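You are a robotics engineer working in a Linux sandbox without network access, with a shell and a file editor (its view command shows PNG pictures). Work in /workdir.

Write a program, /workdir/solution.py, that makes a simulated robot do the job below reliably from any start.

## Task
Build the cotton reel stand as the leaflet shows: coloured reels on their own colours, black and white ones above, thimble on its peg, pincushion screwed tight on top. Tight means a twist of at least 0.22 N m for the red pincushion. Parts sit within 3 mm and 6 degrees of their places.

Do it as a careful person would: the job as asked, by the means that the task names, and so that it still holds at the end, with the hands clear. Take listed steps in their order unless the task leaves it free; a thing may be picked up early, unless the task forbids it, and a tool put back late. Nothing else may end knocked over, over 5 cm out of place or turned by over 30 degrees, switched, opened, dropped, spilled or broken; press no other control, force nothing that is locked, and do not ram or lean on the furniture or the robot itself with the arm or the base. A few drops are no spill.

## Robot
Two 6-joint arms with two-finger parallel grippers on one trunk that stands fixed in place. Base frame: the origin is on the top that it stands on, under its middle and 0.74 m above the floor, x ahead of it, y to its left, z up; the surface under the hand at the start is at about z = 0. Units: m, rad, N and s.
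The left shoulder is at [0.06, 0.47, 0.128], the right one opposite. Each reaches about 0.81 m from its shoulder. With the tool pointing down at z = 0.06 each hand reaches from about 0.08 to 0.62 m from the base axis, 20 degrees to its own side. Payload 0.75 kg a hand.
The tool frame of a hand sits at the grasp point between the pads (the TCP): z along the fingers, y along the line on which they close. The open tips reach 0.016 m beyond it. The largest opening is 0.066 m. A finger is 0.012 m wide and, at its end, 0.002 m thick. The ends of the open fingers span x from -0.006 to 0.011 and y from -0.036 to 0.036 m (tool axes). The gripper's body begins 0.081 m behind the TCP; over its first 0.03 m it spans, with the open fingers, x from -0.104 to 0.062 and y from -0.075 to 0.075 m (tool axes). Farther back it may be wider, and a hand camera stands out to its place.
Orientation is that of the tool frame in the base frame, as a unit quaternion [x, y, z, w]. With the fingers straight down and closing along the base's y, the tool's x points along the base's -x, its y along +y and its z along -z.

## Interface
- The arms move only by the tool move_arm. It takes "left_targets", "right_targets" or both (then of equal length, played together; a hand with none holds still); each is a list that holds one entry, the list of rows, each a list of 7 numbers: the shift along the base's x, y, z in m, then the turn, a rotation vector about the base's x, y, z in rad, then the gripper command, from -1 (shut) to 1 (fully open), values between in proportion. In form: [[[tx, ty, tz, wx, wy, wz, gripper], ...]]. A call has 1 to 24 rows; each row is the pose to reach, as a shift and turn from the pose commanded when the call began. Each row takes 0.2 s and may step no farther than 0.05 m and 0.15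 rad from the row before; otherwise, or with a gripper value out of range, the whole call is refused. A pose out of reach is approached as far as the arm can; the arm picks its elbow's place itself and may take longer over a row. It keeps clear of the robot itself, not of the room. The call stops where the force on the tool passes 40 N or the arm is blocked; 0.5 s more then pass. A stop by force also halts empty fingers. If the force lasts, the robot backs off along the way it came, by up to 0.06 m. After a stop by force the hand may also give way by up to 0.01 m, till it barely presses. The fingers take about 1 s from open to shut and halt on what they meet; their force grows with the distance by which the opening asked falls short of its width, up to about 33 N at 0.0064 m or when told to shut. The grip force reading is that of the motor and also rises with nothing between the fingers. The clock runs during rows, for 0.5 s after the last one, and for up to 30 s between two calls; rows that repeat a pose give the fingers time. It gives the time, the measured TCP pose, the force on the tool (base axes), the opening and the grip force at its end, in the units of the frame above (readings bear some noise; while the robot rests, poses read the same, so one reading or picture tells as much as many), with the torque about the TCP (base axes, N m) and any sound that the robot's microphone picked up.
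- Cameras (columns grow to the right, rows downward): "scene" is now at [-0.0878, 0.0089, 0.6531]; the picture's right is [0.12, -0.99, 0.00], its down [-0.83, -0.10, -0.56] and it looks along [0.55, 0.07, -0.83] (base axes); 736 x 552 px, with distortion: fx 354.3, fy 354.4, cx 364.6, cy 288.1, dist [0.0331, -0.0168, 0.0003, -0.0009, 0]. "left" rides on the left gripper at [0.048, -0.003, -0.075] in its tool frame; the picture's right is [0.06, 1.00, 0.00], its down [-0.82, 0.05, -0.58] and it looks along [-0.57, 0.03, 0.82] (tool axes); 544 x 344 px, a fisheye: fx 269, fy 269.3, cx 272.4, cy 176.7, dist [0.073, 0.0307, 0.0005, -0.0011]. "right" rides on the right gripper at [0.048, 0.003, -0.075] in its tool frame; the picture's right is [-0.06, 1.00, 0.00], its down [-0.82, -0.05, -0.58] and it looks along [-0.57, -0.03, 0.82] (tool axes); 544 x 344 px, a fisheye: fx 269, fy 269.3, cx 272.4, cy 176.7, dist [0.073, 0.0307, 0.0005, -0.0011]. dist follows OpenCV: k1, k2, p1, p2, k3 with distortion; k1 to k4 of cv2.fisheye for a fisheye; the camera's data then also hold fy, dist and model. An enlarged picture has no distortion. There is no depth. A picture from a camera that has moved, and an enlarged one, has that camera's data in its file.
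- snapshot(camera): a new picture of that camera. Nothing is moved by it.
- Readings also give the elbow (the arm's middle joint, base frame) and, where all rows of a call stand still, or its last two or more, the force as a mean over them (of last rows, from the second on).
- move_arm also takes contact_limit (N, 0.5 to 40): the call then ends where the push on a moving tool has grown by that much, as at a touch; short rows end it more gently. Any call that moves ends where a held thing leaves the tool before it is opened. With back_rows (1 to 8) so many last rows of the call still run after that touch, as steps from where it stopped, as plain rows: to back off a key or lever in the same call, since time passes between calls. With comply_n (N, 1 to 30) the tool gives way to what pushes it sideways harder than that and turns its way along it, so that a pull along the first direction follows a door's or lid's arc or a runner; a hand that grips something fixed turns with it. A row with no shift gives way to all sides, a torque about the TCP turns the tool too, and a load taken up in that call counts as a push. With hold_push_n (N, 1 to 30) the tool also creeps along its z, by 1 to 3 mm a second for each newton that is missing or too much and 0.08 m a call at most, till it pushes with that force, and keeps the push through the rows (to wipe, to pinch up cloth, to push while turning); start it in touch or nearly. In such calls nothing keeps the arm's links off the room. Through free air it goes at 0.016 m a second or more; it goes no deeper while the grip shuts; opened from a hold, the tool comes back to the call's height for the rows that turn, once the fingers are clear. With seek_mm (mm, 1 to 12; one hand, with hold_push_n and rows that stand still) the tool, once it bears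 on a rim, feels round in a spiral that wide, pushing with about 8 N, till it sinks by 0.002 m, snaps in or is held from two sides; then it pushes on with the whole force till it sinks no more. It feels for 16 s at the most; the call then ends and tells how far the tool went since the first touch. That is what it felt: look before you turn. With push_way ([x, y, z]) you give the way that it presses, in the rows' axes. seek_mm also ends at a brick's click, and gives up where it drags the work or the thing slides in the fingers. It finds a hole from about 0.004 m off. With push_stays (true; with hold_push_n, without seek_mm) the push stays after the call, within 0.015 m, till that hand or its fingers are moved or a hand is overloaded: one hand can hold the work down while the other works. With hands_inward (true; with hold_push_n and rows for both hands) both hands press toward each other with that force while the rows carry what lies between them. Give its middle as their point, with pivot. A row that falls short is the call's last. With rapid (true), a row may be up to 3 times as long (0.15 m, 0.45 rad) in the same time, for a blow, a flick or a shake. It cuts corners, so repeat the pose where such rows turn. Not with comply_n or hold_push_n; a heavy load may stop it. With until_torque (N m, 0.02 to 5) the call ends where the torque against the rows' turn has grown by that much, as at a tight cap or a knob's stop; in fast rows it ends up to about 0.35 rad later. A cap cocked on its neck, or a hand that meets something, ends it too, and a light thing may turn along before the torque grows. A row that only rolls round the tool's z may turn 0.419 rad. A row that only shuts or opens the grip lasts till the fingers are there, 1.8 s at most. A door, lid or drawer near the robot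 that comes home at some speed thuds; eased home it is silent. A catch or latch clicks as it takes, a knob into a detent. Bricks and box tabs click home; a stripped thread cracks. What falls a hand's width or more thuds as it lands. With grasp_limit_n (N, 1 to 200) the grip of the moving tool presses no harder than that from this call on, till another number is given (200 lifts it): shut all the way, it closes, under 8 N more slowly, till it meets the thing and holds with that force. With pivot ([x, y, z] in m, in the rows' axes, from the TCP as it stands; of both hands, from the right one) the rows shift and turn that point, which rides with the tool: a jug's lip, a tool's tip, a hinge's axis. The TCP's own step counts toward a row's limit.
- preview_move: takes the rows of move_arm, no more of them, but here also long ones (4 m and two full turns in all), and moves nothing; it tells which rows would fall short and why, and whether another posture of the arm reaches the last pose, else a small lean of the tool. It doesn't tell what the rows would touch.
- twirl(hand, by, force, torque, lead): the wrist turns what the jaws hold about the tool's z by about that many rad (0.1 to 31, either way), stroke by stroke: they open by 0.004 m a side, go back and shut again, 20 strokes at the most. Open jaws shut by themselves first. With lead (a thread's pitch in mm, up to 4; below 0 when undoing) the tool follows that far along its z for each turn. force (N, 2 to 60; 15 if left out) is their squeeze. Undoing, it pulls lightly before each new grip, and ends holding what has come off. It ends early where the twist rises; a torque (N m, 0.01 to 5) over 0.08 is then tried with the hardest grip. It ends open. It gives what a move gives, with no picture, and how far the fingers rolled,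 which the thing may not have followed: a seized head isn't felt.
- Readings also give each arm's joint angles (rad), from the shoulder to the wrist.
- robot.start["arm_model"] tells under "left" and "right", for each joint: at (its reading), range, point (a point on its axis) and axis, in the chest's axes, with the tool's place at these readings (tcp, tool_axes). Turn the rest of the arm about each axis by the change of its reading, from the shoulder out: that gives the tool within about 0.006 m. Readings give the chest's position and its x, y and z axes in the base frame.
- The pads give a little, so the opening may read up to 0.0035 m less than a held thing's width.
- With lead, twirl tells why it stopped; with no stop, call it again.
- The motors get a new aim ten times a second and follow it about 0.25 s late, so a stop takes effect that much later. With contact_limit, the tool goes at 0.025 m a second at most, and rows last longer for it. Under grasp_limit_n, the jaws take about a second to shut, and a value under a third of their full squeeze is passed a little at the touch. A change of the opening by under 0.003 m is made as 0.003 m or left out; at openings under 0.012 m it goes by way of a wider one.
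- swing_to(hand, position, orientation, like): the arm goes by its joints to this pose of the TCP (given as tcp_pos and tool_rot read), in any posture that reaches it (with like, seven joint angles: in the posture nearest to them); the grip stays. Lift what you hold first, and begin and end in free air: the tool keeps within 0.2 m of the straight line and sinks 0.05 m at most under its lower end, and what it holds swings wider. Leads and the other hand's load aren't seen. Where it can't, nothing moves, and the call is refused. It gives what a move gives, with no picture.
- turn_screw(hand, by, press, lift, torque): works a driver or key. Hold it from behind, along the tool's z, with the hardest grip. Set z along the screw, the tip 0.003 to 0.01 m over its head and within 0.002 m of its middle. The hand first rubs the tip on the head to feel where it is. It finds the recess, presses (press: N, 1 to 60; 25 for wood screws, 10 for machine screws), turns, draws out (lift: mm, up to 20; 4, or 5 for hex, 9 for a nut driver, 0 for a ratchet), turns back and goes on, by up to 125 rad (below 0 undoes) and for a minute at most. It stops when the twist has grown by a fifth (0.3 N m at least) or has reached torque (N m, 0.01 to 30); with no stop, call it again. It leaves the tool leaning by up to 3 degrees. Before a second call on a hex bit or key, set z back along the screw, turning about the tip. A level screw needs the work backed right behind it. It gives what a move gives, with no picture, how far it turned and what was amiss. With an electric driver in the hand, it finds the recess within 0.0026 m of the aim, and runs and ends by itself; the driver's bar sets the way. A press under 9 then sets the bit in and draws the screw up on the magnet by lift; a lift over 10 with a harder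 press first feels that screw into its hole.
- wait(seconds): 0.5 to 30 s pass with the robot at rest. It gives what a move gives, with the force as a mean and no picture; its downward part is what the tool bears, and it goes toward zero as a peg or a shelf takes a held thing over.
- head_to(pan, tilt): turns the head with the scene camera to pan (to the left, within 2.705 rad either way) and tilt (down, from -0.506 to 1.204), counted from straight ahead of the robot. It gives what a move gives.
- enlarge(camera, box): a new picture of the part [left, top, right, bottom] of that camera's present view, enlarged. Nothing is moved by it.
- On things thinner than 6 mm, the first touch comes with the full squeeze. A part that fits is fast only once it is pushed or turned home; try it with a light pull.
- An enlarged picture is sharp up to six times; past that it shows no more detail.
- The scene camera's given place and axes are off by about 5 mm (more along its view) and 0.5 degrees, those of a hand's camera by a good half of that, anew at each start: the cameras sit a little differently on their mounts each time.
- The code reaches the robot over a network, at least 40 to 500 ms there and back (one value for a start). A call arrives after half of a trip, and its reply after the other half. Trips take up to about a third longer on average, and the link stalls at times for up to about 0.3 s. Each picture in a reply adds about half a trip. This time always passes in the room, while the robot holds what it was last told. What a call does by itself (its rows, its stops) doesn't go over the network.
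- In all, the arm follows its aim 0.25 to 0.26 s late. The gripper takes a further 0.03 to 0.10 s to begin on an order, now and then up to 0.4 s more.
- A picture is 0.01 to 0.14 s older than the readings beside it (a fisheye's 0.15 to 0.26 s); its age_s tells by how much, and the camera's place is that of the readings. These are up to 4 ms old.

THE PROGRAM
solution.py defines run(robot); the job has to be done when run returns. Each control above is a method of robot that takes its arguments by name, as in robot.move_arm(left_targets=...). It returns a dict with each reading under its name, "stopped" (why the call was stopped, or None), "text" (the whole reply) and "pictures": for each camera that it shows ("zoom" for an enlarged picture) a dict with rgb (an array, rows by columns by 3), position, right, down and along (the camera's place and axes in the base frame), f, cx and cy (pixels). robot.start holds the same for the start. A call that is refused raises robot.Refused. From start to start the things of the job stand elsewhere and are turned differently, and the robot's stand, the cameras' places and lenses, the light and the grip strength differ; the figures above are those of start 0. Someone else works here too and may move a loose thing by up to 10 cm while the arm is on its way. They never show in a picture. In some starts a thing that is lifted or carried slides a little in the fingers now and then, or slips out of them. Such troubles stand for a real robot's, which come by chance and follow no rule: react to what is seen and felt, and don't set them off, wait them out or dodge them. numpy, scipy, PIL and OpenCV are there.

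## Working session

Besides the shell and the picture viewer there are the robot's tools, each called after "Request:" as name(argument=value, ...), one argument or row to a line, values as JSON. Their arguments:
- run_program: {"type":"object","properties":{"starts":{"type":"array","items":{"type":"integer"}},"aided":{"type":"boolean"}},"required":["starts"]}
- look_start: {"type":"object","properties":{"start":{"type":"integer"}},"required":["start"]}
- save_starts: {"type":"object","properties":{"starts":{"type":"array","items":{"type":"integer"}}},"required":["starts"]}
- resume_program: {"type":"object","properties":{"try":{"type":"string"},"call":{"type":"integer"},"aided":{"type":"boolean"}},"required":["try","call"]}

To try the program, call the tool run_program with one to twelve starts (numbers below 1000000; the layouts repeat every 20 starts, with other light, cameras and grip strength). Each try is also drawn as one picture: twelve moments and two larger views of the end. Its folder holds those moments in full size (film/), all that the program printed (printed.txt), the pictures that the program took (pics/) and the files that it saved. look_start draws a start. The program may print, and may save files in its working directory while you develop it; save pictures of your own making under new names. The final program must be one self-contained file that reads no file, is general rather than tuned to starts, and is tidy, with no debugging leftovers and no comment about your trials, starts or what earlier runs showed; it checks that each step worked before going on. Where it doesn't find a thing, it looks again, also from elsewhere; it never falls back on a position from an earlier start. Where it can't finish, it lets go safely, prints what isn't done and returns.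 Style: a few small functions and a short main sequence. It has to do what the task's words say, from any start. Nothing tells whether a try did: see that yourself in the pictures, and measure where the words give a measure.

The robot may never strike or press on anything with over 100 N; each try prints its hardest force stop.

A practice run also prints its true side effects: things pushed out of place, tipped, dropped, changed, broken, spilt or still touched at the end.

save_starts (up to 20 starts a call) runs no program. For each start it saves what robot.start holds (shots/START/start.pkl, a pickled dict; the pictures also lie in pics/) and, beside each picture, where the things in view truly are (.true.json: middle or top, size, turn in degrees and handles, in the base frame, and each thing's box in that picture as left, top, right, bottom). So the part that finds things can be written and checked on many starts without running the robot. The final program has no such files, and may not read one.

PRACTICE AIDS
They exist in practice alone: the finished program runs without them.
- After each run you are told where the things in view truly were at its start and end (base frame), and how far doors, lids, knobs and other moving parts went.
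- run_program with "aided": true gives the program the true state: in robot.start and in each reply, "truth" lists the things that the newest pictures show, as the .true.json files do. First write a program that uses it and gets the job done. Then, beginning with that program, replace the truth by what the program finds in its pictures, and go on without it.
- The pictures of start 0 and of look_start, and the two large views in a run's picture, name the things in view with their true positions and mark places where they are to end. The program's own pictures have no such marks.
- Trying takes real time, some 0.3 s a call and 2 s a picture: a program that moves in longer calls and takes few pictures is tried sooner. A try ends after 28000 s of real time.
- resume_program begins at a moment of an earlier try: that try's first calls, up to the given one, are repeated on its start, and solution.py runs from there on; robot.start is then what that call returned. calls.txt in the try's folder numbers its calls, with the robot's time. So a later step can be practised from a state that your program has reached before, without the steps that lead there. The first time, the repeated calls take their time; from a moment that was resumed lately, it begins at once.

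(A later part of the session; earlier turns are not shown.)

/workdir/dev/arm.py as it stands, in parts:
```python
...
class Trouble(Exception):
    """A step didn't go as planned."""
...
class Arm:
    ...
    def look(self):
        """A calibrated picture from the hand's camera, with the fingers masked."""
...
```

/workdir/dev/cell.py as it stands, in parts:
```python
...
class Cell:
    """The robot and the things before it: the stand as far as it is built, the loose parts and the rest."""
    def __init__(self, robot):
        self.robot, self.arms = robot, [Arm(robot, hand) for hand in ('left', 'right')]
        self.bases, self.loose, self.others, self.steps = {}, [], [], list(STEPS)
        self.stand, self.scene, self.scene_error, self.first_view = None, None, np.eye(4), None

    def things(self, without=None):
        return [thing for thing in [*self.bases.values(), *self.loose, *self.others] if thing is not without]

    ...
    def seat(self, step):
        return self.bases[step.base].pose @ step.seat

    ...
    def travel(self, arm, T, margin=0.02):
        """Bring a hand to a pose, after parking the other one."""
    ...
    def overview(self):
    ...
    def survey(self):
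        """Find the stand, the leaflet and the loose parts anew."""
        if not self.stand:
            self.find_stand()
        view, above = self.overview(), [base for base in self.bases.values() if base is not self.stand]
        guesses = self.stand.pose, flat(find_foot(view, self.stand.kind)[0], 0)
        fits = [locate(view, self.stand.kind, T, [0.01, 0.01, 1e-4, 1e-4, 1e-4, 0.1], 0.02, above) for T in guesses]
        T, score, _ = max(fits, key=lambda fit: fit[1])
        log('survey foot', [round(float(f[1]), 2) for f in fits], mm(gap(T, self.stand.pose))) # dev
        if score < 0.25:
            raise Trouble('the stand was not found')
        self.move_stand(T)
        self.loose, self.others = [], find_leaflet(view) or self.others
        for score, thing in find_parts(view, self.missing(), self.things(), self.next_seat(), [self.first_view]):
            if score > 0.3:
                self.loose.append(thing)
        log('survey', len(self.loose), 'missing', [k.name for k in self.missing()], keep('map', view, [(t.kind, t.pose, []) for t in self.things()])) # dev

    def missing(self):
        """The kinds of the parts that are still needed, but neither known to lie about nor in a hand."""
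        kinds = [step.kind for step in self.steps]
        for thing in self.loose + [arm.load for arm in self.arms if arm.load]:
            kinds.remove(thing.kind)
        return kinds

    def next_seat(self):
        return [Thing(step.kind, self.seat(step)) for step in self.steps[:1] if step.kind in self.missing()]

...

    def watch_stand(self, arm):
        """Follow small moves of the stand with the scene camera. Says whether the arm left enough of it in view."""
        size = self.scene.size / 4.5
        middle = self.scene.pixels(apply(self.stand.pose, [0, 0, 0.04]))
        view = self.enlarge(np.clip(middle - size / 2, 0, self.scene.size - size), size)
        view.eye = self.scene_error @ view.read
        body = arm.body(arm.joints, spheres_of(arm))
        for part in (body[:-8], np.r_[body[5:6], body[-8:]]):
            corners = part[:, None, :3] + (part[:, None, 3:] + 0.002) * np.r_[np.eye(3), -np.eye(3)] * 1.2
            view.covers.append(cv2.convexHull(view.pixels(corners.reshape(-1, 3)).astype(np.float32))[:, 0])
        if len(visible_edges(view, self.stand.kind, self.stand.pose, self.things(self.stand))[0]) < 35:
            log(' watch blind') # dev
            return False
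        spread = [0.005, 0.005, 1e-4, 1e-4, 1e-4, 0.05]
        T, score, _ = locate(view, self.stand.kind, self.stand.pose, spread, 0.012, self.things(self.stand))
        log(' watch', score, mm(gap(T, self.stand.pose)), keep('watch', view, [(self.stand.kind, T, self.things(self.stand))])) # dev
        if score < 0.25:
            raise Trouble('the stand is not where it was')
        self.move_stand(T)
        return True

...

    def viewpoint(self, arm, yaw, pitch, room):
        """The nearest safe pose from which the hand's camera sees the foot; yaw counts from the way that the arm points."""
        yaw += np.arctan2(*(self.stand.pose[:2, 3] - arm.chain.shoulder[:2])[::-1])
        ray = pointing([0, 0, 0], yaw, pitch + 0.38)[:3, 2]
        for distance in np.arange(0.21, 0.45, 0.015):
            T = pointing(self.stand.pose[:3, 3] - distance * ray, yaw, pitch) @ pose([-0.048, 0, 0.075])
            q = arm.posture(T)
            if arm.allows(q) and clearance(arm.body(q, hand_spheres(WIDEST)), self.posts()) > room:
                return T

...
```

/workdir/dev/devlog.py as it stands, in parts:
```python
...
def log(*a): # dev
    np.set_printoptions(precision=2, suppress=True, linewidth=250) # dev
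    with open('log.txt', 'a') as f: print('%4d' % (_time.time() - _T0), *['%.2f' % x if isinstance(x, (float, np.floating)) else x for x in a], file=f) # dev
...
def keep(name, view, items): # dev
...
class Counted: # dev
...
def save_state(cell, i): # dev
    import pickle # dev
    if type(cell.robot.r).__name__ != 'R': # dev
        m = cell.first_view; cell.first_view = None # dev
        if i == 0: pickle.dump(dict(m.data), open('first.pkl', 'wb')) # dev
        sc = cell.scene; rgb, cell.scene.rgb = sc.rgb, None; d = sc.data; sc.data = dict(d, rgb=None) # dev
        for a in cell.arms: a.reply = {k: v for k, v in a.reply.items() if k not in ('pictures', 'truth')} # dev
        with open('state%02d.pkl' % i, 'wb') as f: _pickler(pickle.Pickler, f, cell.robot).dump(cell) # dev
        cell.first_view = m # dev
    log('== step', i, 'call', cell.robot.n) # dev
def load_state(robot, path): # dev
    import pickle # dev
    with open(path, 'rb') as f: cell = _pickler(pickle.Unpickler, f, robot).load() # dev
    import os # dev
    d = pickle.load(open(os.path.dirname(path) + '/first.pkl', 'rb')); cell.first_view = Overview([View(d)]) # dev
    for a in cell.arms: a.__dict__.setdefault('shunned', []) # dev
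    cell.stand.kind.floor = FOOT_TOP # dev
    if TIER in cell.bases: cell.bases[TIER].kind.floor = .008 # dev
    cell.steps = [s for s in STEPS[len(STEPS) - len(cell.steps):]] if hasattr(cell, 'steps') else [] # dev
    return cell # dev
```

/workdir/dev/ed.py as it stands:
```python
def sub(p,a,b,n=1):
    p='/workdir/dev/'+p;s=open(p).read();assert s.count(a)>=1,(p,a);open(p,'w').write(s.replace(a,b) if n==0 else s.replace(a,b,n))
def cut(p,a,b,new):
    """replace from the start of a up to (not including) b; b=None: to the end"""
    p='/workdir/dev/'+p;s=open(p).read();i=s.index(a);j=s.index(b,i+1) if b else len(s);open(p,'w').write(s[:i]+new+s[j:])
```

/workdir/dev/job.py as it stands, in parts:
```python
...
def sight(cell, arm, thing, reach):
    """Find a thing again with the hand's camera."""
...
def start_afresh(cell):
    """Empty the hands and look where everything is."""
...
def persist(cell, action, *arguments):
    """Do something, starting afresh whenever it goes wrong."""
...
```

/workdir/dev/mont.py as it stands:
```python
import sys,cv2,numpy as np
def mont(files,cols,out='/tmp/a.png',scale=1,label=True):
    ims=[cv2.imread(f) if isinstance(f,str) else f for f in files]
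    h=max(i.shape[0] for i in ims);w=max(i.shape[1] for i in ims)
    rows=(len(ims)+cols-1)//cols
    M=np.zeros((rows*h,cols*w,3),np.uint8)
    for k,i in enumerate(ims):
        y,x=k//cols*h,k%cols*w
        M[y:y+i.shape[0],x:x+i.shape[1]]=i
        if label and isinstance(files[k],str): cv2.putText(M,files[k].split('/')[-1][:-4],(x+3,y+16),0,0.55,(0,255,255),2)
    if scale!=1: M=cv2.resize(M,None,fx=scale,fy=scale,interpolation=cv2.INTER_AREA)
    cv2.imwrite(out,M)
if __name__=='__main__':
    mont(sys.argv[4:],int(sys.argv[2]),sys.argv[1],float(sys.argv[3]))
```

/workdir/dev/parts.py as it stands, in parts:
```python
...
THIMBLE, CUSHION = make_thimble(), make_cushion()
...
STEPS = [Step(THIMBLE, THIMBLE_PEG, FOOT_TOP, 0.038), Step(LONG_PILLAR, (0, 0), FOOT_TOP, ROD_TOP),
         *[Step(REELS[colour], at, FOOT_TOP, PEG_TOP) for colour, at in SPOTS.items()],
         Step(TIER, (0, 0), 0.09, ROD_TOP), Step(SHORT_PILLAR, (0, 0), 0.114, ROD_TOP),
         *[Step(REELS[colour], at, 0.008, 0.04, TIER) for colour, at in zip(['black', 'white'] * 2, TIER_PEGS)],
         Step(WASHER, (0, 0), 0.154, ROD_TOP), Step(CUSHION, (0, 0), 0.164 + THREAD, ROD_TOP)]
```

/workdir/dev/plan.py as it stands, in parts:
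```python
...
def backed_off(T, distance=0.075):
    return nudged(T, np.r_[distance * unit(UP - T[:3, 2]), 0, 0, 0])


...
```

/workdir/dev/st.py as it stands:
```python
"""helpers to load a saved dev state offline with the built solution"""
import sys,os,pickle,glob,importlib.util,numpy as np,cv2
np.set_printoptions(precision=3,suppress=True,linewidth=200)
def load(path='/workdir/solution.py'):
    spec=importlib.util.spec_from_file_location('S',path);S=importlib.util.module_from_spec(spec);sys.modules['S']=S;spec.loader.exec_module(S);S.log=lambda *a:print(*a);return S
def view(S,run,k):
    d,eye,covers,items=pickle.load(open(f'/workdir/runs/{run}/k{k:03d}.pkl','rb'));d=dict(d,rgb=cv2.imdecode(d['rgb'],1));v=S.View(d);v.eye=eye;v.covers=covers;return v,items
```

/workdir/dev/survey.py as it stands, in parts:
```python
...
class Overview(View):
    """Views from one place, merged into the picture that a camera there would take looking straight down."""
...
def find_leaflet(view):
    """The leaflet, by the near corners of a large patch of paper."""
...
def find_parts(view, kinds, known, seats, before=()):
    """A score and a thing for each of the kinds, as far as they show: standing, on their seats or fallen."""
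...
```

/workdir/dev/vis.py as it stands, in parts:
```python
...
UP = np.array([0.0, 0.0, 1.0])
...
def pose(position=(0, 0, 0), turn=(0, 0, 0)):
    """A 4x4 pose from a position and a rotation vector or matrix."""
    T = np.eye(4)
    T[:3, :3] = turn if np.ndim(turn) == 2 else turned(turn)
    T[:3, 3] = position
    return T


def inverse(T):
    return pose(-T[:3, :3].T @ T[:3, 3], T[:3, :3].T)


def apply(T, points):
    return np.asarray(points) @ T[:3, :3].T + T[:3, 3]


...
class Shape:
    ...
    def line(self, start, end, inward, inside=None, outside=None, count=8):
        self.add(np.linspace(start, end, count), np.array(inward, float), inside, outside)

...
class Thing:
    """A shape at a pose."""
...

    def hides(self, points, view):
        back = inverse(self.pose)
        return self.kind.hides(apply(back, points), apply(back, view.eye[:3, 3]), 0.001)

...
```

```bash
cd /workdir && sed -n 1280,1670p solution.py
```

```text
        reach = np.max([np.linalg.norm(grid - arm.chain.shoulder[:2], axis=1) for arm in self.arms], axis=0)
        for i in np.argsort(np.maximum(reach, 0.52) - 2 * np.minimum(room, 0.07)):
            if room[i] > 0.02 and len(spots) < 12 and all(np.linalg.norm(grid[i] - spot) > 0.05 for spot in spots):
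                spots.append(grid[i])
        return [pose([*spot, 0], UP * yaw) @ rest for rest in kind.rests for spot in spots
                for yaw in np.radians(range(0, 360, 30) if rest[2, 2] < 0.9 else [0, 30, 60] if kind.square else [0])]


# ---------------------------------------------------------------- handling the parts

SQUEEZE = 25
PITCHES = [20, 10, 0, 28, 36, 44, 50, -15, -36, -44, 70, 90, -90, 135, -135]


def sight(cell, arm, thing, reach):
    """Find a thing again with the hand's camera."""
    view, before = arm.look(), thing.pose
    spin = 0.05 if thing.kind.square else 1e-4 if before[2, 2] > 0.9 else 0.15
    lift = 0.001 if before[2, 3] < 0.02 else 0.002
    thing.pose, score, _ = locate(view, thing.kind, before, [0.005, 0.005, lift, 0.005, 0.005, spin], reach, cell.things(thing))
    log('sight', thing.kind.name, arm.hand, score, mm(gap(thing.pose, before)), keep('sight ' + thing.kind.name, view, [(thing.kind, thing.pose, cell.things(thing))])) # dev
    if score < 0.22:
        raise Trouble(f'the {thing.kind.name} is not where it was')


def close_on(arm, thing, goal, squeeze=SQUEEZE):
    """Bring the open fingers exactly to their goal and shut them. Gives the thing's pose in the tool frame."""
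    kind = thing.kind
    arm.line(goal)
    arm.settle(goal, kind.pad, 0.0015)
    arm.grip(0, grasp_limit_n=squeeze)
    log('  at', mm(gap(arm.tool(), goal)), 'width', arm.width * 1e3, arm.reply[arm.hand + '_finger_force']) # dev
    if abs(arm.width + 0.002 - kind.width) > 0.005:
        raise Trouble(f'the {kind.name} was not gripped')
    held = inverse(arm.tool()) @ thing.pose
    return pose([0, -apply(held, UP * kind.grip)[1], 0]) @ held


def pick(cell, arm, thing, pitch):
    """Take a part from the table."""
    kind, held = thing.kind, holding(thing.kind, np.radians(pitch))
    log('pick', kind.name, arm.hand, pitch) # dev
    thing.pose = best_turn(arm, kind, thing.pose, held, cell.posts())[1]
    arm.opening = min(kind.width + ROOM_TO_GRIP, WIDEST)
    cell.travel(arm, backed_off(thing.pose @ inverse(held)))
    sight(cell, arm, thing, 0.012)
    goal = thing.pose @ inverse(held)
    for distance in (0.02, 0.006):
        arm.line(backed_off(goal, distance))
    arm.load = Thing(kind, close_on(arm, thing, goal))
    cell.loose.remove(thing)
    arm.line(backed_off(goal))


def between_fingers(kind, T):
    """Whether a part's axis, at this pose in the tool frame, passes between the pads."""
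    x, _, z = apply(T, np.outer(np.linspace(0, kind.height, 15), UP)).T
    return np.any((abs(x - 0.004) < 0.01) & (z < 0.016))


def find_slid(view, load, blockers):
    """The best fit of a held part, wherever it may have slid and tipped between the fingers."""
    weight, pad = np.diag(1 / np.square([0.004, 0.001, 0.004, 0.03, 0.12, 0.03])), load.kind.pad
    fits = [(pose(pad + [x, 0, z], [0, tip, 0]) @ pose(-pad) @ load.pose, 0, None) for tip in np.radians(range(-72, 73, 12))
            for x in np.arange(-0.016, 0.017, 0.004) for z in np.arange(-0.016, 0.025, 0.004)]
    for count, spreads in ((None, (5,)), (60, (5, 4, 3)), (10, (4, 3, 2.5, 2, 1.5, 1.5, 1.5))):
        fits = [refine(view, load.kind, T, T, weight, blockers, spreads) for T, _, _ in fits[:count]]
        fits = sorted((fit for fit in fits if between_fingers(load.kind, fit[0])), key=lambda fit: -fit[1])
    return fits[:1]


def check_load(cell, arm, view):
    """See how the part sits in the fingers. Says whether it was made out, and whether it has slid or tipped by much."""
    load, eye, back = arm.load, view.eye, inverse(arm.tool())
    view.eye, blockers = back @ eye, [Thing(base.kind, back @ base.pose) for base in cell.bases.values()]
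    T, score, _ = locate(view, load.kind, load.pose, [0.0015, 0.001, 0.0015, 0.02, 0.03, 0.02], 0.003, blockers)
    firm = score # dev
    if score < 0.58:
        T, score, _ = max([(T, score + 0.08, None), *find_slid(view, load, blockers)], key=lambda fit: fit[1])
    view.eye, change = eye, gap(T, load.pose)
    log('  load', firm, score, mm(change), 'w', arm.width * 1e3, keep('load ' + load.kind.name, view, [(load.kind, arm.tool() @ T, list(cell.bases.values()))]) if firm < 0.45 else '') # dev
    if score < 0.3:
        return False, False
    load.pose = T
    return True, np.linalg.norm(change[:3]) > 0.005 or np.linalg.norm(change[3:]) > 0.09


def aim_at(cell, arm, step, view, watched):
    """The step's seat as it lies from the hand, found in the same picture as the held part."""
    base = cell.bases[step.base]
    blockers = [Thing(arm.load.kind, arm.held()), *cell.things(base)]
    spread = [0.001, 0.001, 0.0007, 0.003, 0.003, 0.035 if step.base is TIER else 0.01]
    T, score, _ = locate(view, base.kind, base.pose, spread, 0.002, blockers)
    log('  stand', score, mm(gap(T @ step.seat, cell.seat(step))), keep('put ' + step.kind.name, view, [(step.kind, blockers[0].pose, []), (base.kind, T, blockers)])) # dev
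    if score < 0.3 and not watched:
        raise Trouble('the stand is not where it was')
    return flat(T @ step.seat) if score > 0.25 else cell.seat(step)


def height_over(arm, place):
    return arm.held()[2, 3] - place[2, 3]


def line_up(arm, place, height):
    """Bring the held part's underside to just above this height over the place."""
    goal = place @ inverse(arm.load.pose)
    for more in (0.009, 0.004):
        arm.line(raised(goal, height + more))
    arm.settle(raised(goal, height), arm.load.pose[:3, 3], 0.0007)
    log('  over', mm(gap(arm.held(), raised(place, height)))) # dev


def slide_down(cell, arm, place, rise):
    """Lower the held part along its peg, stage by stage. Says whether it got to its seat."""
    goal = place @ inverse(arm.load.pose)
    for height in np.linspace(rise, -0.001, int(rise / 0.024) + 2)[1:]:
        arm.line(raised(goal, height), 0.005, free=False)
        log('  down', mm(gap(arm.held(), raised(place, height))), np.array(arm.reply[arm.hand + '_force'])) # dev
        if height_over(arm, place) > height + 0.01:
            return False
    if height_over(arm, place) > 0.0015:
        arm.line(raised(goal, -0.003 - height_over(arm, place)), 0.005, free=False)
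    check_load(cell, arm, arm.look())
    log('  seat', mm(gap(arm.held(), place))) # dev
    return height_over(arm, place) < min(0.004, rise / 2) and np.linalg.norm(gap(arm.held(), place)[:2]) < 0.007


def put_on(cell, arm, step):
    """Bring the held part over its peg and lower it onto its seat."""
    for attempt in range(8):
        place = best_turn(arm, step.kind, cell.seat(step), arm.load.pose, cell.posts(), step.hover)[1]
        if place is None:
            raise Trouble(f'the {step.kind.name} is held askew')
        turn = inverse(cell.seat(step)) @ place
        cell.travel(arm, raised(place @ inverse(arm.load.pose), step.hover))
        watched, view = cell.watch_stand(arm), arm.look()
        seen, slid = check_load(cell, arm, view)
        if attempt and not seen:
            break
        if slid:
            continue
        place = aim_at(cell, arm, step, view, watched) @ turn
        feel = pose(turned(UP * 2.4 * attempt)[0] * 0.0012 * (attempt > 2))
        line_up(arm, feel @ place, step.rise)
        if slide_down(cell, arm, feel @ place, step.rise):
            return place
        arm.line(raised(arm.tool(), step.hover - height_over(arm, place)), 0.01, free=False)
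    raise Trouble(f'the {step.kind.name} does not go on')


def let_go(cell, arm, kind, place):
    """Open the fingers as far as there is room and lift them off the part. Gives the pose in which it stays."""
    openings = [min(kind.width + more, WIDEST) for more in (0.024, 0.018, 0.013, ROOM_TO_LET_GO)]
    arm.load = None
    arm.grip(next((w for w in openings if clearance(arm.body(arm.joints, hand_spheres(w)), cell.posts()) > 0.003), openings[-1]))
    arm.line(raised(arm.tool(), 0.033), 0.01)
    view = arm.look()
    spread = [0.003, 0.003, 0.0015, 0.01, 0.01, 0.05 if kind.square or place[2, 2] < 0.9 else 1e-3]
    T, score, _ = locate(view, kind, place, spread, 0.005, cell.things())
    log('  check', score, mm(gap(T, place)), 'open', arm.opening * 1e3, keep('check ' + kind.name, view, [(kind, T, cell.things())])) # dev
    if score < 0.2:
        raise Trouble(f'the {kind.name} did not stay')
    return T


def put_down(cell, arm, rests):
    """Put the held part on the table, in the first of these poses that the hand can bring it to."""
    kind = arm.load.kind
    for _ in range(3):
        places = (best_turn(arm, kind, rest, arm.load.pose, cell.posts(), 0.05)[1] for rest in rests)
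        place = next((place for place in places if place is not None), None)
        if place is None:
            raise Trouble(f'there is no room to put the {kind.name} down')
        cell.travel(arm, raised(place @ inverse(arm.load.pose), 0.035))
        if not check_load(cell, arm, arm.look())[1]:
            break
    line_up(arm, place, 0.002)
    arm.line(raised(place @ inverse(arm.load.pose), -0.002), 0.005, free=False)
    log('  put down', mm(gap(arm.held(), place))) # dev
    cell.loose.append(Thing(kind, nudged(place, gap(let_go(cell, arm, kind, place), place) * [1, 1, 0, 0, 0, 1])))
    cell.withdraw(arm)


def next_move(cell, step):
    """The part to take next, its grip, and where to put it down if it can't go straight to its seat."""
    kind = step.kind
    pitches = PITCHES[:6]
    takings = {thing: grips(cell.arms, kind, thing.pose, cell.posts(), PITCHES) for thing in cell.loose if thing.kind is kind}
    ways = {grip: (merit, None) for grip, merit in grips(cell.arms, kind, cell.seat(step), cell.posts(), pitches, step.hover).items()}
    stops = None
    for _ in range(4):
        moves = [(merits[grip] + ways[grip][0], thing, grip) for thing, merits in takings.items() for grip in merits if grip in ways]
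        if moves:
            _, thing, grip = max(moves, key=lambda move: move[0])
            return thing, grip, ways[grip][1]
        stops = stops or [(rest, grips(cell.arms, kind, rest, cell.posts(), PITCHES)) for rest in cell.free_rests(kind)]
        further = [(merits[grip] + merits[onward] + ways[onward][0], grip, rest) for rest, merits in stops
                   for onward in merits if onward in ways for grip in merits]
        ways = {grip: (merit, rest) for merit, grip, rest in sorted(further, key=lambda way: way[0])} | ways
    raise Trouble(f'the {kind.name} cannot be brought to its place')


def fetch(cell, step):
    """Get the step's part into a hand that can put it on, by way of free spots if need be."""
    for _ in range(6):
        thing, (arm, pitch), rest = next_move(cell, step)
        pick(cell, arm, thing, pitch)
        if rest is None:
            return arm
        put_down(cell, arm, [rest])
    raise Trouble(f'the {step.kind.name} does not get into the right hand')


# ---------------------------------------------------------------- screwing the pincushion down

STROKE_STEP, TIGHT = 0.11, 0.38


def screwed(T, axis, angle):
    """Pose T turned clockwise about the upright line through a point."""
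    return pose(axis, -UP * angle) @ pose(-axis) @ T


def turning_room(cell, arm, T, sense):
    """How far the hand can turn about the rod from pose T; sense 1 is clockwise."""
    spheres, posts, angle = hand_spheres(WIDEST), cell.posts(cell.bases.get(CUSHION)), 0
    while angle < 2.5:
        q = arm.posture(screwed(raised(T, 0.005), cell.stand.pose[:3, 3], sense * (angle + 1.5 * STROKE_STEP)))
        if not arm.allows(q) or clearance(arm.body(q, spheres), posts) < 0.005:
            break
        angle += STROKE_STEP
    return angle


def circle(arm, T, axis, first, last, **options):
    """Take the hand round an upright axis, between two angles from pose T. Says whether it got there."""
    angles = np.linspace(first, last, int(abs(last - first) / STROKE_STEP) + 2)[1:]
    return arm.follow([arm.joints_for(screwed(T, axis, angle)) for angle in angles], **options)


def stroke(arm, held, angle):
    """Turn the gripped pincushion, bearing down a little. Says whether it ran freely."""
    start = arm.tool() @ held # dev
    done = circle(arm, raised(arm.tool(), -0.001), (arm.tool() @ held)[:3, 3], 0, angle, free=False, until_torque=0.1)
    log('  stroke', angle, done, mm(gap(arm.tool() @ held, start)), 'twist', arm.twist(), 'F', np.array(arm.reply[arm.hand + '_force']), 'w', arm.width * 1e3) # dev
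    return done


def tighten(arm, held, room):
    """Creep on till the wrist bears the full twist. Says whether it came to that."""
    start = arm.tool()
    for angle in np.arange(0.04, min(room, 0.9), 0.035):
        arm.follow([arm.joints_for(screwed(start, (start @ held)[:3, 3], angle))], free=False)
        log('  creep', angle, arm.twist(), mm(gap(arm.tool(), start)), 'w', arm.width * 1e3) # dev
        if arm.twist() > TIGHT and arm.send([arm.aim]) and arm.twist() > TIGHT - 0.04:
            arm.follow([arm.joints], free=False)
            return True
    return False


def go_back(arm, place, held, angle):
    """Open the fingers and take them round the pincushion, to this angle from their middle pose."""
    middle = raised(place @ inverse(held), 0.002)
    arm.grip(WIDEST)
    circle(arm, middle, place[:3, 3], -gap(arm.tool(), middle)[5], angle)


def best_stroke(cell):
    """The arm, grip and middle pose for long strokes with an upright hand, and how far they reach either way."""
    strokes, cushion = [], cell.bases[CUSHION]
    for arm in cell.arms:
        for pitch in np.radians([0, 5, 10, 15, 20, 25, 32]):
            held = holding(CUSHION, pitch)
            place = best_turn(arm, CUSHION, cushion.pose, held, cell.posts(cushion), 0.035)[1]
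            if place is not None:
                back, on = (turning_room(cell, arm, place @ inverse(held), sense) for sense in (-1, 1))
                strokes.append((min(back + on, 3) - 3 * pitch, arm, held, place, back, on))
    if not strokes:
        raise Trouble('no hand can turn the pincushion')
    return max(strokes, key=lambda option: option[0])[1:]


def screw_down(cell):
    """Turn the pincushion stroke by stroke till it sits on the washer and is tight."""
    cushion, snug = cell.bases[CUSHION], False
    arm, held, cushion.pose, back, on = best_stroke(cell)
    log('screw', arm.hand, np.degrees(np.arccos(-held[2, 2])), back, on) # dev
    arm.opening = WIDEST
    cell.travel(arm, raised(cushion.pose @ inverse(held), 0.035))
    sight(cell, arm, cushion, 0.012)
    arm.line(raised(cushion.pose @ inverse(held), 0.002))
    go_back(arm, cushion.pose, held, -back)
    for _ in range(int(45 / (back + on + 0.1)) + 6):
        sight(cell, arm, cushion, 0.006)
        cushion.pose = flat(cushion.pose)
        log('  height', cushion.pose[2, 3] * 1e3) # dev
        start = screwed(cushion.pose @ inverse(held), cushion.pose[:3, 3], -back)
        gripped = close_on(arm, cushion, start, 200 if snug else SQUEEZE)
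        tight = snug and tighten(arm, gripped, back + on)
        snug = not snug and not stroke(arm, gripped, back + on)
        go_back(arm, cushion.pose, held, 0 if tight else -back)
        if tight:
            arm.line(raised(arm.tool(), 0.033), 0.01)
            return
    raise Trouble('the pincushion does not get tight')


# ---------------------------------------------------------------- the job

def fit_part(cell, step):
    """Put a step's part on its seat and see that it stays there."""
    if not any(thing.kind is step.kind for thing in cell.loose):
        cell.search(step.kind)
    for thing in cell.loose:
        if thing.kind is step.kind and np.linalg.norm(gap(thing.pose, cell.seat(step))[:3]) < 0.006:
            log('it is on its seat already') # dev
            cell.loose.remove(thing)
            return cell.add(step)
    arm = fetch(cell, step)
    place = put_on(cell, arm, step)
    if step.kind is CUSHION:
        save_state(cell, 18) # dev
        held, arm.load = arm.load.pose, None
        stroke(arm, held, turning_room(cell, arm, arm.tool(), 1))
        go_back(arm, place, held, 0)
    T = let_go(cell, arm, step.kind, place)
    if np.linalg.norm(T[:3, 3] - place[:3, 3]) > 0.006:
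        raise Trouble(f'the {step.kind.name} is off its seat')
    cell.add(step)
    cell.withdraw(arm)


def start_afresh(cell):
    """Empty the hands and look where everything is."""
    for arm in cell.arms:
        if arm.parked and not arm.load:
            continue
        arm.send([arm.aim])
        if arm.load and arm.width < arm.load.kind.width - 0.008:
            arm.load = None
        if not arm.load and arm.opening == 0:
            arm.grip(arm.width + ROOM_TO_GRIP)
        cell.withdraw(arm)
    cell.survey()
    for arm in cell.arms:
        if arm.load:
            put_down(cell, arm, cell.free_rests(arm.load.kind))


def persist(cell, action, *arguments):
    """Do something, starting afresh whenever it goes wrong."""
    for attempt in range(8):
        try:
            if attempt:
                start_afresh(cell)
            return action(cell, *arguments)
        except (Trouble, cell.robot.Refused) as trouble:
            log('TROUBLE', trouble, 'call', cell.robot.n) # dev
            save_state(cell, 100 * (attempt + 1) + len(STEPS) - len(cell.steps)) # dev
            if attempt == 7:
                raise


def run(robot):
    robot = Counted(robot) # dev
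    cell = Cell(robot)
    try:
        persist(cell, Cell.survey)
        for arm in cell.arms:
            persist(cell, Cell.calibrate, arm)
        while cell.steps:
            save_state(cell, len(STEPS) - len(cell.steps)) # dev
            step = cell.steps[0]
            persist(cell, lambda cell: step in cell.steps and fit_part(cell, step))
        save_state(cell, 19) # dev
        persist(cell, screw_down)
        print('The stand is built and the pincushion is tight.')
    except (Trouble, robot.Refused) as trouble:
        print(f'Not done, as {trouble}:', ', '.join([step.kind.name for step in cell.steps] + ['tightening']))
    try:
        start_afresh(cell)
    except (Trouble, robot.Refused) as trouble:
        print(f'The hands may not be clear, as {trouble}.')
```

```bash
cd /workdir && cat dev/mock.py && cat dev/t_find.py && cat dev/stats.py && cat dev/ed.py && cat dev/build.py
```

```text
"""Offline kinematic mock: python3 dev/mock.py layouts... (n+100 = mirrored); uses the built solution.py"""
import sys,os,pickle,time,importlib.util,numpy as np
from scipy.spatial.transform import Rotation
os.makedirs('/tmp/mock',exist_ok=True);os.chdir('/tmp/mock')
L=pickle.load(open('/workdir/dev/layouts.pkl','rb'))
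def load():
    spec=importlib.util.spec_from_file_location('S','/workdir/solution.py');S=importlib.util.module_from_spec(spec);spec.loader.exec_module(S);return S
def go(n,verbose=False):
    S=load();st=pickle.load(open(f'/workdir/shots/{n%100}/start.pkl','rb'))
    kinds={k.name:k for k in [S.FOOT,S.LEAFLET]+[s.kind for s in S.STEPS]}
    M=np.diag([1,-1,1,1.]) if n>=100 else np.eye(4)
    things=[S.Thing(kinds[k],M@T@M@(S.pose(turn=[0,0,np.pi]) if n>=100 and k=='foot' else np.eye(4))) for k,T in L[n%100]]
    if os.environ.get('LIE'):
        rng=np.random.default_rng(n)
        for t in things[2:]:
            if len(t.kind.rests)>1 and rng.random()<float(os.environ['LIE']): t.pose=S.pose([*t.pose[:2,3],0],[0,0,rng.uniform(0,7)])@t.kind.rests[1]
    class R:
        class Refused(Exception): pass
        start=st;rows=0;calls=0
        def __init__(s):
            s.ch={h:S.Chain(st,h) for h in('left','right')};s.q={h:np.array(st[h+'_joint angles'])[S.JOINTS] for h in s.ch};s.w={h:.066 for h in s.ch};s.next=0.03
        def reply(s):
            r={'stopped':None,'time_s':s.rows*.2+s.calls*.7,'text':''}
            for h,c in s.ch.items():
                r[h+'_joint angles']=np.insert(s.q[h],2,0);r[h+'_tcp_pos']=c.forward(s.q[h])[:3,3];r[h+'_gripper_width']=s.w[h];r[h+'_force']=np.zeros(3);r[h+'_torque']=np.array([0,0,.5]);r[h+'_finger_force']=0
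            return r
        def move_arm(s,**k):
            s.calls+=1
            for h,c in s.ch.items():
                rows=k.get(h+'_targets')
                if not rows: continue
                rows=np.array(rows[0]);d=np.diff(np.r_[np.zeros((1,7)),rows],axis=0);s.rows+=len(rows)
                assert len(rows)<=24 and np.linalg.norm(d[:,:3],axis=1).max()<=.05,d
                Rs=[np.eye(3)]+[S.turned(r[3:6]) for r in rows]
                assert max(Rotation.from_matrix(b@a.T).magnitude() for a,b in zip(Rs,Rs[1:]))<=.15
                T=S.nudged(c.forward(s.q[h]),rows[-1,:6]);s.q[h]=c.solve(T);s.q[h]=2*s.q[h]-c.solve(c.forward(s.q[h]))
                e=np.linalg.norm(S.gap(c.forward(s.q[h]),T))
                if e>3e-3: print('   out of reach',h,e)
                o=(rows[-1,6]+1)/2*.066;s.w[h]=o if o>.001 else s.next
            r=s.reply()
            if 'until_torque' in k:
                s.turned=getattr(s,'turned',0)+np.linalg.norm(d[:,3:6],axis=1).sum()
                if s.turned>26: r['stopped']='torque grew'
            return r
        def snapshot(s,**k): return {}
        def wait(s,**k): return s.reply()
    r=R()
    class V:
        covers=[];joints=None
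        def __init__(s): s.eye=np.eye(4)
    S.keep=lambda *a:''
    S.log=(lambda *a:print(*a)) if verbose else (lambda *a: trace.append('[%s]'%' '.join(map(str,a))) if a[0] in('TROUBLE',' route','screw') else None)
    S.locate=lambda view,shape,prior,*a,**k:(prior,.7,np.eye(6)*1e6)
    S.Arm.look=lambda self:V()
    S.Cell.watch_stand=lambda *a:None
    S.Calibration.update=lambda *a:None
    S.Calibration.slopes=lambda s,*a:np.zeros((6,len(s.state)))
    def survey(self):
        for a in self.arms:
            if not a.parked: self.park(a)
        if self.stand.pose is None: self.stand.pose=things[0].pose;self.others=things[1:2];self.loose=things[2:]
    S.Cell.survey=survey
    trace=[];pick=S.pick
    def pick2(cell,arm,thing,pitch,*a,**k):
        r.next=thing.kind.width-.002;trace.append('%s:%s%d'%(thing.kind.name[:3],arm.hand[0],pitch));return pick(cell,arm,thing,pitch,*a,**k)
    S.pick=pick2
    t=time.process_time();S.run(r)
    print(n,'cpu %.0f'%(time.process_time()-t),'robot %.0f'%r.reply()['time_s'],'calls',r.calls,*trace,flush=True)
    return S
if __name__=='__main__':
    for a in sys.argv[1:]:
        if a!='-v': go(int(a),'-v' in sys.argv)
import sys;sys.path.insert(0,'/workdir/dev')
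from st import *
import re,time
S=load();os.makedirs('/tmp/tl',exist_ok=True);os.chdir('/tmp/tl')
class R: n=0
if 'a' in sys.argv:
  for s in (0,5):
    st,pics,_=pickle.load(open(f'/workdir/runs/007_start{s}/log.pkl','rb'))
    t=time.time();v=S.Overview([S.View(p) for p in pics[1:]]);print('map %.1fs'%(time.time()-t))
    T,sc,_=S.find_foot(v,S.FOOT);v.eye=S.flat(T,0)@S.inverse(T)@v.read;known=[S.Thing(S.FOOT,S.flat(T,0))]+S.find_leaflet(v)
    print(sc,len(known));f=S.find_parts(v,[x.kind for x in S.STEPS],known,[],[v]);S.keep('x',v,[(t.kind,t.pose,[]) for _,t in f])
if 'b' in sys.argv:
    c=S.load_state(R(),'/workdir/runs/020_start12/state207.pkl')
    v0,_=view(S,'020_start12',57);v=S.Overview([S.View(v0.data)]);v.eye=v0.eye@S.inverse(v0.read)@v.read
    c.loose=[];t=time.time();f=S.find_parts(v,c.missing(),c.things(),c.next_seat(),[c.first_view]);print(time.time()-t,f[0][1].pose,S.keep('x',v,[(t.kind,t.pose,c.things()) for _,t in f]))
if 'c' in sys.argv:
  S.log=lambda *a:None
  for s,ks in ((12,(2,5,11)),(3,(3,10))):
    c=S.load_state(R(),f'/workdir/runs/020_start{s}/state00.pkl')
    for k in ks:
        h,_=view(S,f'020_start{s}',k);v=S.Overview([h]);row=[];t=time.time()
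        for thing in c.loose[::2]:
            shown=h.shows(h.pixels(S.apply(thing.pose,[[0,0,0],[0,0,thing.kind.height]]))).all()
            f=S.find_parts(v,[thing.kind],c.things(thing),[])
            row.append('%s%s:%s'%(thing.kind.name[:3],'*' if shown else '','%.2f/%.0f'%(f[0][0],1e3*np.linalg.norm(f[0][1].pose[:3,3]-thing.pose[:3,3])) if f else '-'))
        print(s,k,'%.0fs'%(time.time()-t),*row,S.keep('x',v,[]),flush=True)
import sys,glob,re,collections
for run in sys.argv[1:]:
    tot=collections.defaultdict(list)
    for f in sorted(glob.glob(f'/workdir/runs/{run}_*/log.txt')):
        step=None;n=collections.Counter();prev=''
        for l in open(f):
            m=re.search(r'== step (\d+)',l)
            if m: step=int(m[1])%100
            if ' down [' in l and ' put down' not in l and ' over ' in prev: n[step]+=1
            if 'miss' not in l: prev=l
        for k,v in n.items(): tot[k].append((v,f.split('/')[-2].split('start')[1]))
    for k in sorted(tot): print(run,'step',k,'n',len(tot[k]),'retries',' '.join(f'{s}:{v}' for v,s in tot[k] if v>1))
def sub(p,a,b,n=1):
    p='/workdir/dev/'+p;s=open(p).read();assert s.count(a)>=1,(p,a);open(p,'w').write(s.replace(a,b) if n==0 else s.replace(a,b,n))
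def cut(p,a,b,new):
    """replace from the start of a up to (not including) b; b=None: to the end"""
    p='/workdir/dev/'+p;s=open(p).read();i=s.index(a);j=s.index(b,i+1) if b else len(s);open(p,'w').write(s[:i]+new+s[j:])
import sys,re
final='--final' in sys.argv
mods=[a for a in sys.argv[1:] if not a.startswith('--')]
out=[]
def add(name,seen=set()):
    if name in seen: return
    seen.add(name);body=[]
    for l in open(f'/workdir/dev/{name}.py').read().split('\n'):
        m=re.match(r'from (\w+) import \*',l)
        if m: add(m[1]);continue
        if final and l.rstrip().endswith('# dev'): continue
        body.append(l)
    out.append('\n'.join(body).strip('\n'))
for m in mods: add(m)
open('/workdir/solution.py','w').write('\n\n\n'.join(out)+'\n')
import py_compile;py_compile.compile('/workdir/solution.py',cfile='/tmp/x.pyc',doraise=True)
print('built',sum(o.count('\n')+3 for o in out),'lines')
```

```bash
cd /workdir && ls /tmp/tl/*.jpg && python3 dev/mont.py /tmp/m.jpg 2 0.5 /tmp/tl/k003_x.jpg /tmp/tl/k004_x.jpg /tmp/tl/k005_x.jpg /tmp/tl/k006_x.jpg
```

```text
/tmp/tl/k001_x.jpg
/tmp/tl/k002_x.jpg
/tmp/tl/k003_x.jpg
/tmp/tl/k004_x.jpg
/tmp/tl/k005_x.jpg
/tmp/tl/k006_x.jpg
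/tmp/tl/k007_x.jpg
/tmp/tl/k008_x.jpg
/tmp/tl/k009_x.jpg
/tmp/tl/k010_x.jpg
/tmp/tl/k011_x.jpg
/tmp/tl/k012_x.jpg
/tmp/tl/k013_x.jpg
/tmp/tl/k014_x.jpg
/tmp/tl/k015_x.jpg
/tmp/tl/k016_x.jpg
/tmp/tl/k017_x.jpg
/tmp/tl/k018_x.jpg
/tmp/tl/k019_x.jpg
/tmp/tl/k020_x.jpg
/tmp/tl/k021_x.jpg
```

View /tmp/m.jpg

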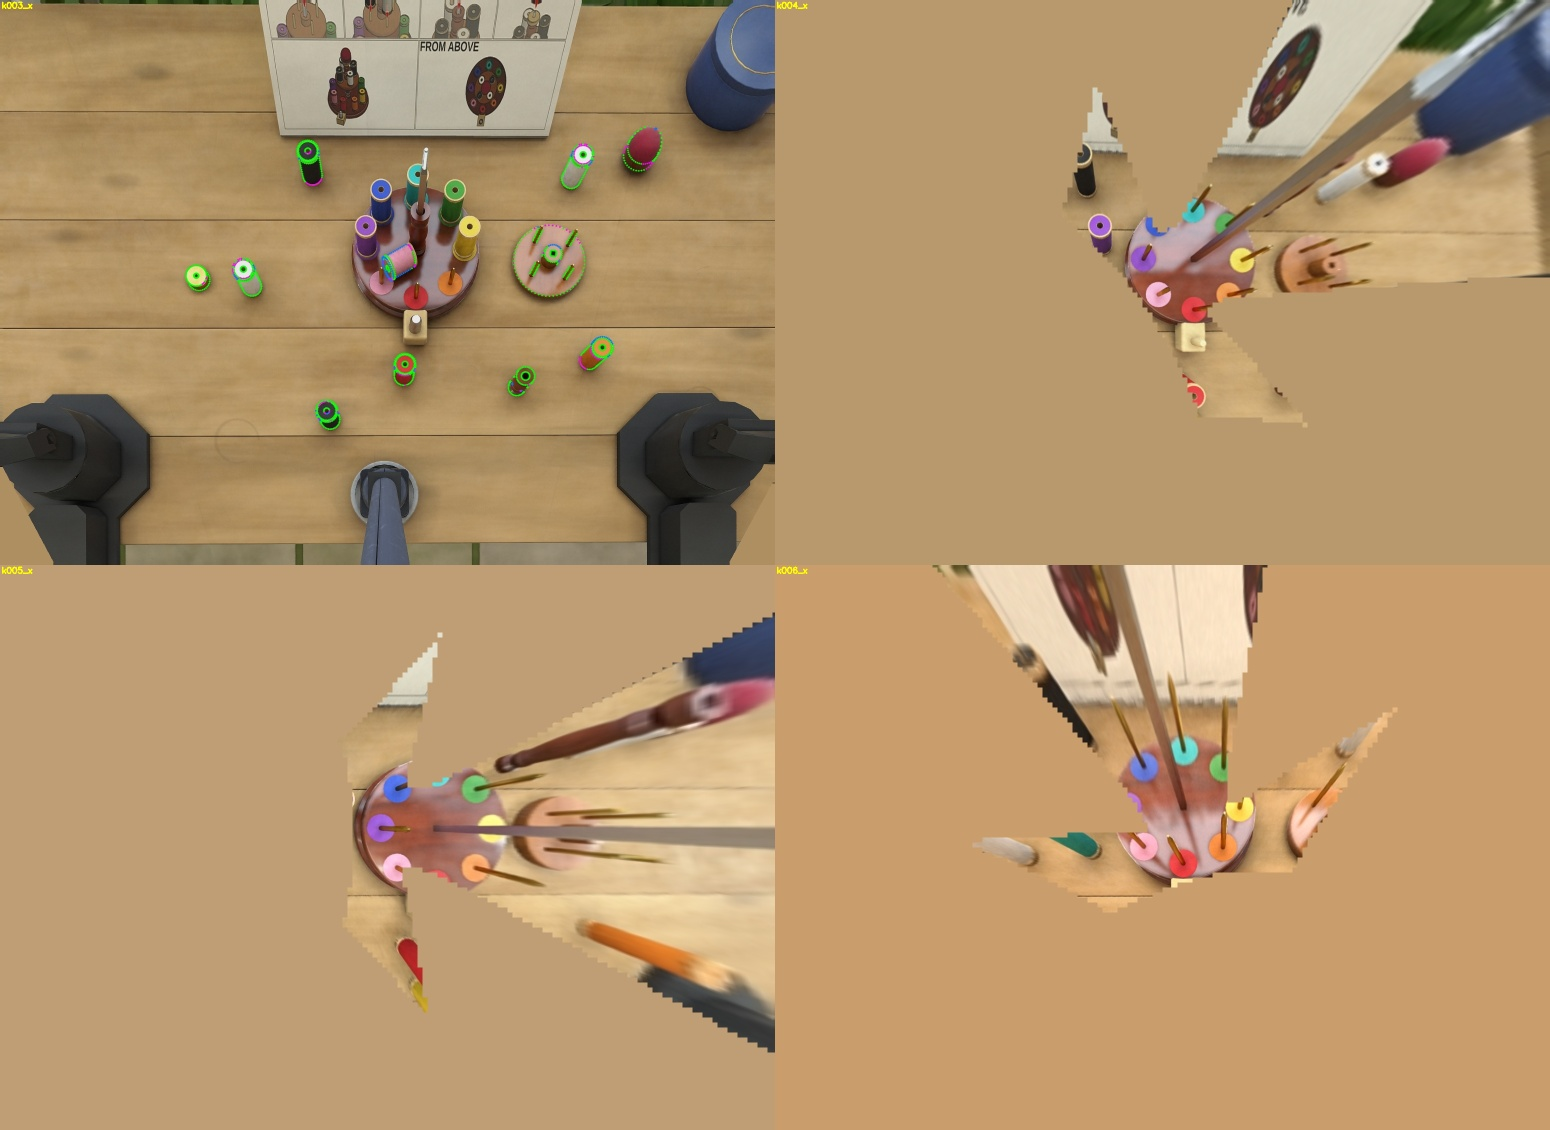

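```bash
cd /workdir/dev && python3 - <<'E'
from ed import *
sub('cell.py',"""        self.bases, self.loose, self.others, self.steps = {}, [], [], list(STEPS)
""","""        self.bases, self.loose, self.others, self.steps, self.vain = {}, [], [], list(STEPS), []
""")
cut('cell.py',"        self.loose, self.others = [], find_leaflet","        log('survey', len","""        hidden = [thing for thing in self.loose if any(base.hides(thing.pose[None, :3, 3], view) for base in self.bases.values())]
        self.loose, self.others = [], find_leaflet(view) or self.others
        self.loose = [thing for score, thing in self.spot(view, self.missing(), self.first_view) if score > 0.27]
        for thing in hidden:
            if thing.kind in self.missing() and not self.failures(thing):
                self.loose.append(thing)
""")
cut('cell.py',"    def next_seat","    def watch_stand",'''    def failures(self, thing):
        """How often a hand has gone for a part there in vain."""
        return sum(np.linalg.norm(thing.middle() - point) < 0.02 for point in self.vain)

    def spot(self, view, kinds, *before):
        """Scores and things for the kinds that show in a view from above."""
        seats = [Thing(step.kind, self.seat(step)) for step in self.steps[:1] if step.kind in kinds]
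        return [(score - 0.1 * self.failures(thing), thing) for score, thing in find_parts(view, kinds, self.things(), seats, before)]

    def search(self, kind):
        """Look for a missing part again, with the head's camera and then with those of the hands from round the stand."""
        finds = self.spot(self.overview(), [kind], self.first_view)
        for pitch, yaw, arm in itertools.product((0, 0.4), (1, -1, 0), self.arms):
            T = self.viewpoint(arm, yaw, pitch, 0.04, 0.29)
            if T is not None and all(score < 0.45 for score, _ in finds):
                self.travel(arm, T, margin=0.03)
                view = Overview([arm.look()])
                finds += self.spot(view, [kind])
                log(' search', arm.hand, yaw, pitch, [round(float(s), 2) for s, _ in finds], keep('search', view, [(kind, t.pose, []) for _, t in finds])) # dev
        if not finds:
            raise Trouble(f'no {kind.name} was found')
        self.loose.append(max(finds, key=lambda find: find[0])[1])

''')
sub('cell.py',"def viewpoint(self, arm, yaw, pitch, room):","def viewpoint(self, arm, yaw, pitch, room, nearest=0.21):")
sub('cell.py',"np.arange(0.21, 0.45, 0.015)","np.arange(nearest, 0.45, 0.015)")
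sub('vis.py',"""    def hides(self, points, view):
        back""","""    def middle(self):
        return apply(self.pose, UP * self.kind.height / 2)

    def hides(self, points, view):
        back""")
sub('cell.py',"base.hides(thing.pose[None, :3, 3], view)","base.hides(thing.middle()[None], view)")
sub('job.py',"""    cell.travel(arm, backed_off(thing.pose @ inverse(held)))
    sight(""","""    cell.travel(arm, backed_off(thing.pose @ inverse(held)))
    cell.vain.append(thing.middle())
    sight(""")
sub('job.py',"""    cell.loose.remove(thing)
    arm.line(backed_off(goal))""","""    cell.vain.pop()
    cell.loose.remove(thing)
    arm.line(backed_off(goal))""")
sub('job.py',"class_dummy" if False else "except (Trouble, cell.robot.Refused) as trouble:","except (Trouble, ValueError, cell.robot.Refused) as trouble:")
cut('job.py',"def persist",None,'''def persist(cell, action, *arguments):
    """Do something, starting afresh whenever it goes wrong. Says whether it got done."""
    for attempt in range(8):
        try:
            if attempt:
                start_afresh(cell)
            action(cell, *arguments)
            return True
        except (Trouble, ValueError, cell.robot.Refused) as trouble:
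            print(f'Setback: {trouble}.')
            log('TROUBLE', repr(trouble), 'call', cell.robot.n) # dev
            if not isinstance(trouble, Trouble): import traceback; log(traceback.format_exc()) # dev
            save_state(cell, 100 * (attempt + 1) + len(STEPS) - len(cell.steps)) # dev
    return False


def run(robot):
    robot = Counted(robot) # dev
    cell = Cell(robot)
    done = (persist(cell, Cell.survey)
            and all(persist(cell, Cell.calibrate, arm) for arm in cell.arms)
            and all(persist(cell, fit_part, step) for step in STEPS)
            and persist(cell, screw_down))
    if not persist(cell, start_afresh):
        print('The hands may not be clear.')
    if done:
        print('The stand is built and the pincushion is tight.')
    else:
        print('Not done:', ', '.join([step.kind.name for step in cell.steps] + ['tightening the pincushion']))
''')
sub('job.py','''    """Put a step's part on its seat and see that it stays there."""
''','''    """Put a step's part on its seat and see that it stays there."""
    if step not in cell.steps:
        return
    save_state(cell, len(STEPS) - len(cell.steps)) # dev
''')
sub('job.py','''    cushion, snug = cell.bases[CUSHION], False
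''','''    save_state(cell, 19) # dev
    cushion, snug = cell.bases[CUSHION], False
''')
sub('devlog.py',"    for a in cell.arms: a.__dict__.setdefault('shunned', []) # dev\n","    for a in cell.arms: a.__dict__.setdefault('shunned', []) # dev\n    cell.__dict__.setdefault('vain', []) # dev\n")
sub('devlog.py',"        if i == 0: pickle.dump","        if i == 0 and m: pickle.dump")
sub('devlog.py',"""        sc = cell.scene; rgb, cell.scene.rgb = sc.rgb, None; d = sc.data; sc.data = dict(d, rgb=None) # dev
""","""        if cell.scene: cell.scene.rgb = None; cell.scene.data = dict(cell.scene.data, rgb=None) # dev
""")
sub('mock.py',"if self.stand.pose is None: self.stand.pose=things[0].pose;self.others=things[1:2];self.loose=things[2:]",
 "if self.stand is None: self.stand=self.bases[S.FOOT]=S.Thing(S.copy.deepcopy(S.FOOT),things[0].pose);self.others=things[1:2];self.loose=things[2:]")
sub('mock.py',"S.Cell.watch_stand=lambda *a:None","S.Cell.watch_stand=lambda *a:True")
E
cd /workdir && python3 dev/build.py job && (python3 dev/mock.py 0 1 19 2>&1 | cut -c1-600 | head -20 & LIE=.3 python3 dev/mock.py 12 103 2>&1 | cut -c1-900| head -20; wait)
```

```text
built 1677 lines
The stand is built and the pincushion is tight.
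12 cpu 32 robot 841 calls 386 thi:l70 thi:l44 lon:r44 yel:r20 [ route 21 1] gre:l44 gre:r20 tea:l44 blu:l20 pur:l44 pin:l44 red:r20 ora:r20 tie:r10 sho:r20 [ route 59 0.9095668238098928] bla:r20 whi:l28 bla:l20 whi:r44 was:l28 pin:r20 [screw right 4.999999999999992 1.4300000000000004 1.6500000000000006]
The stand is built and the pincushion is tight.
103 cpu 28 robot 864 calls 397 thi:r20 lon:l44 yel:r20 [ route 25 0.9912415104754164] gre:r20 tea:l44 blu:l20 pur:r10 pin:l20 [ route 22 1] red:r20 ora:l20 tie:l10 sho:l20 [ route 59 0.9271580907324687] bla:r20 whi:l36 bla:r50 [ route 23 1] bla:l20 whi:r44 was:r20 pin:l36 [screw left 10.000000000000012 1.3200000000000003 1.3200000000000003]
The stand is built and the pincushion is tight.
0 cpu 27 robot 845 calls 405 thi:l20 lon:r36 yel:l28 gre:l20 gre:r20 tea:r28 blu:l20 pur:l20 pin:l10 red:l20 ora:r20 tie:r10 tie:l20 sho:r28 bla:l20 whi:l20 bla:l20 whi:r20 was:l20 pin:r28 [screw left 20.00000000000001 1.2100000000000002 0.99]
The stand is built and the pincushion is tight.
1 cpu 17 robot 746 calls 338 thi:l10 lon:l36 yel:r20 gre:r28 tea:r20 blu:r10 pur:l20 pin:l20 red:r20 ora:r20 tie:r10 sho:r20 [ route 59 0.9904796200628189] bla:r20 whi:l20 bla:l20 whi:r20 was:l20 pin:r20 [screw right 0.0 2.5300000000000002 2.5300000000000002]
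The stand is built and the pincushion is tight.
19 cpu 18 robot 778 calls 352 thi:l20 lon:r28 yel:l20 gre:l20 tea:r20 blu:l20 pur:l20 pin:l10 red:l20 ora:r28 tie:r20 sho:l20 bla:l20 whi:l20 bla:l20 whi:r20 was:l20 pin:r20 [screw left 0.0 2.5300000000000002 2.5300000000000002]
```

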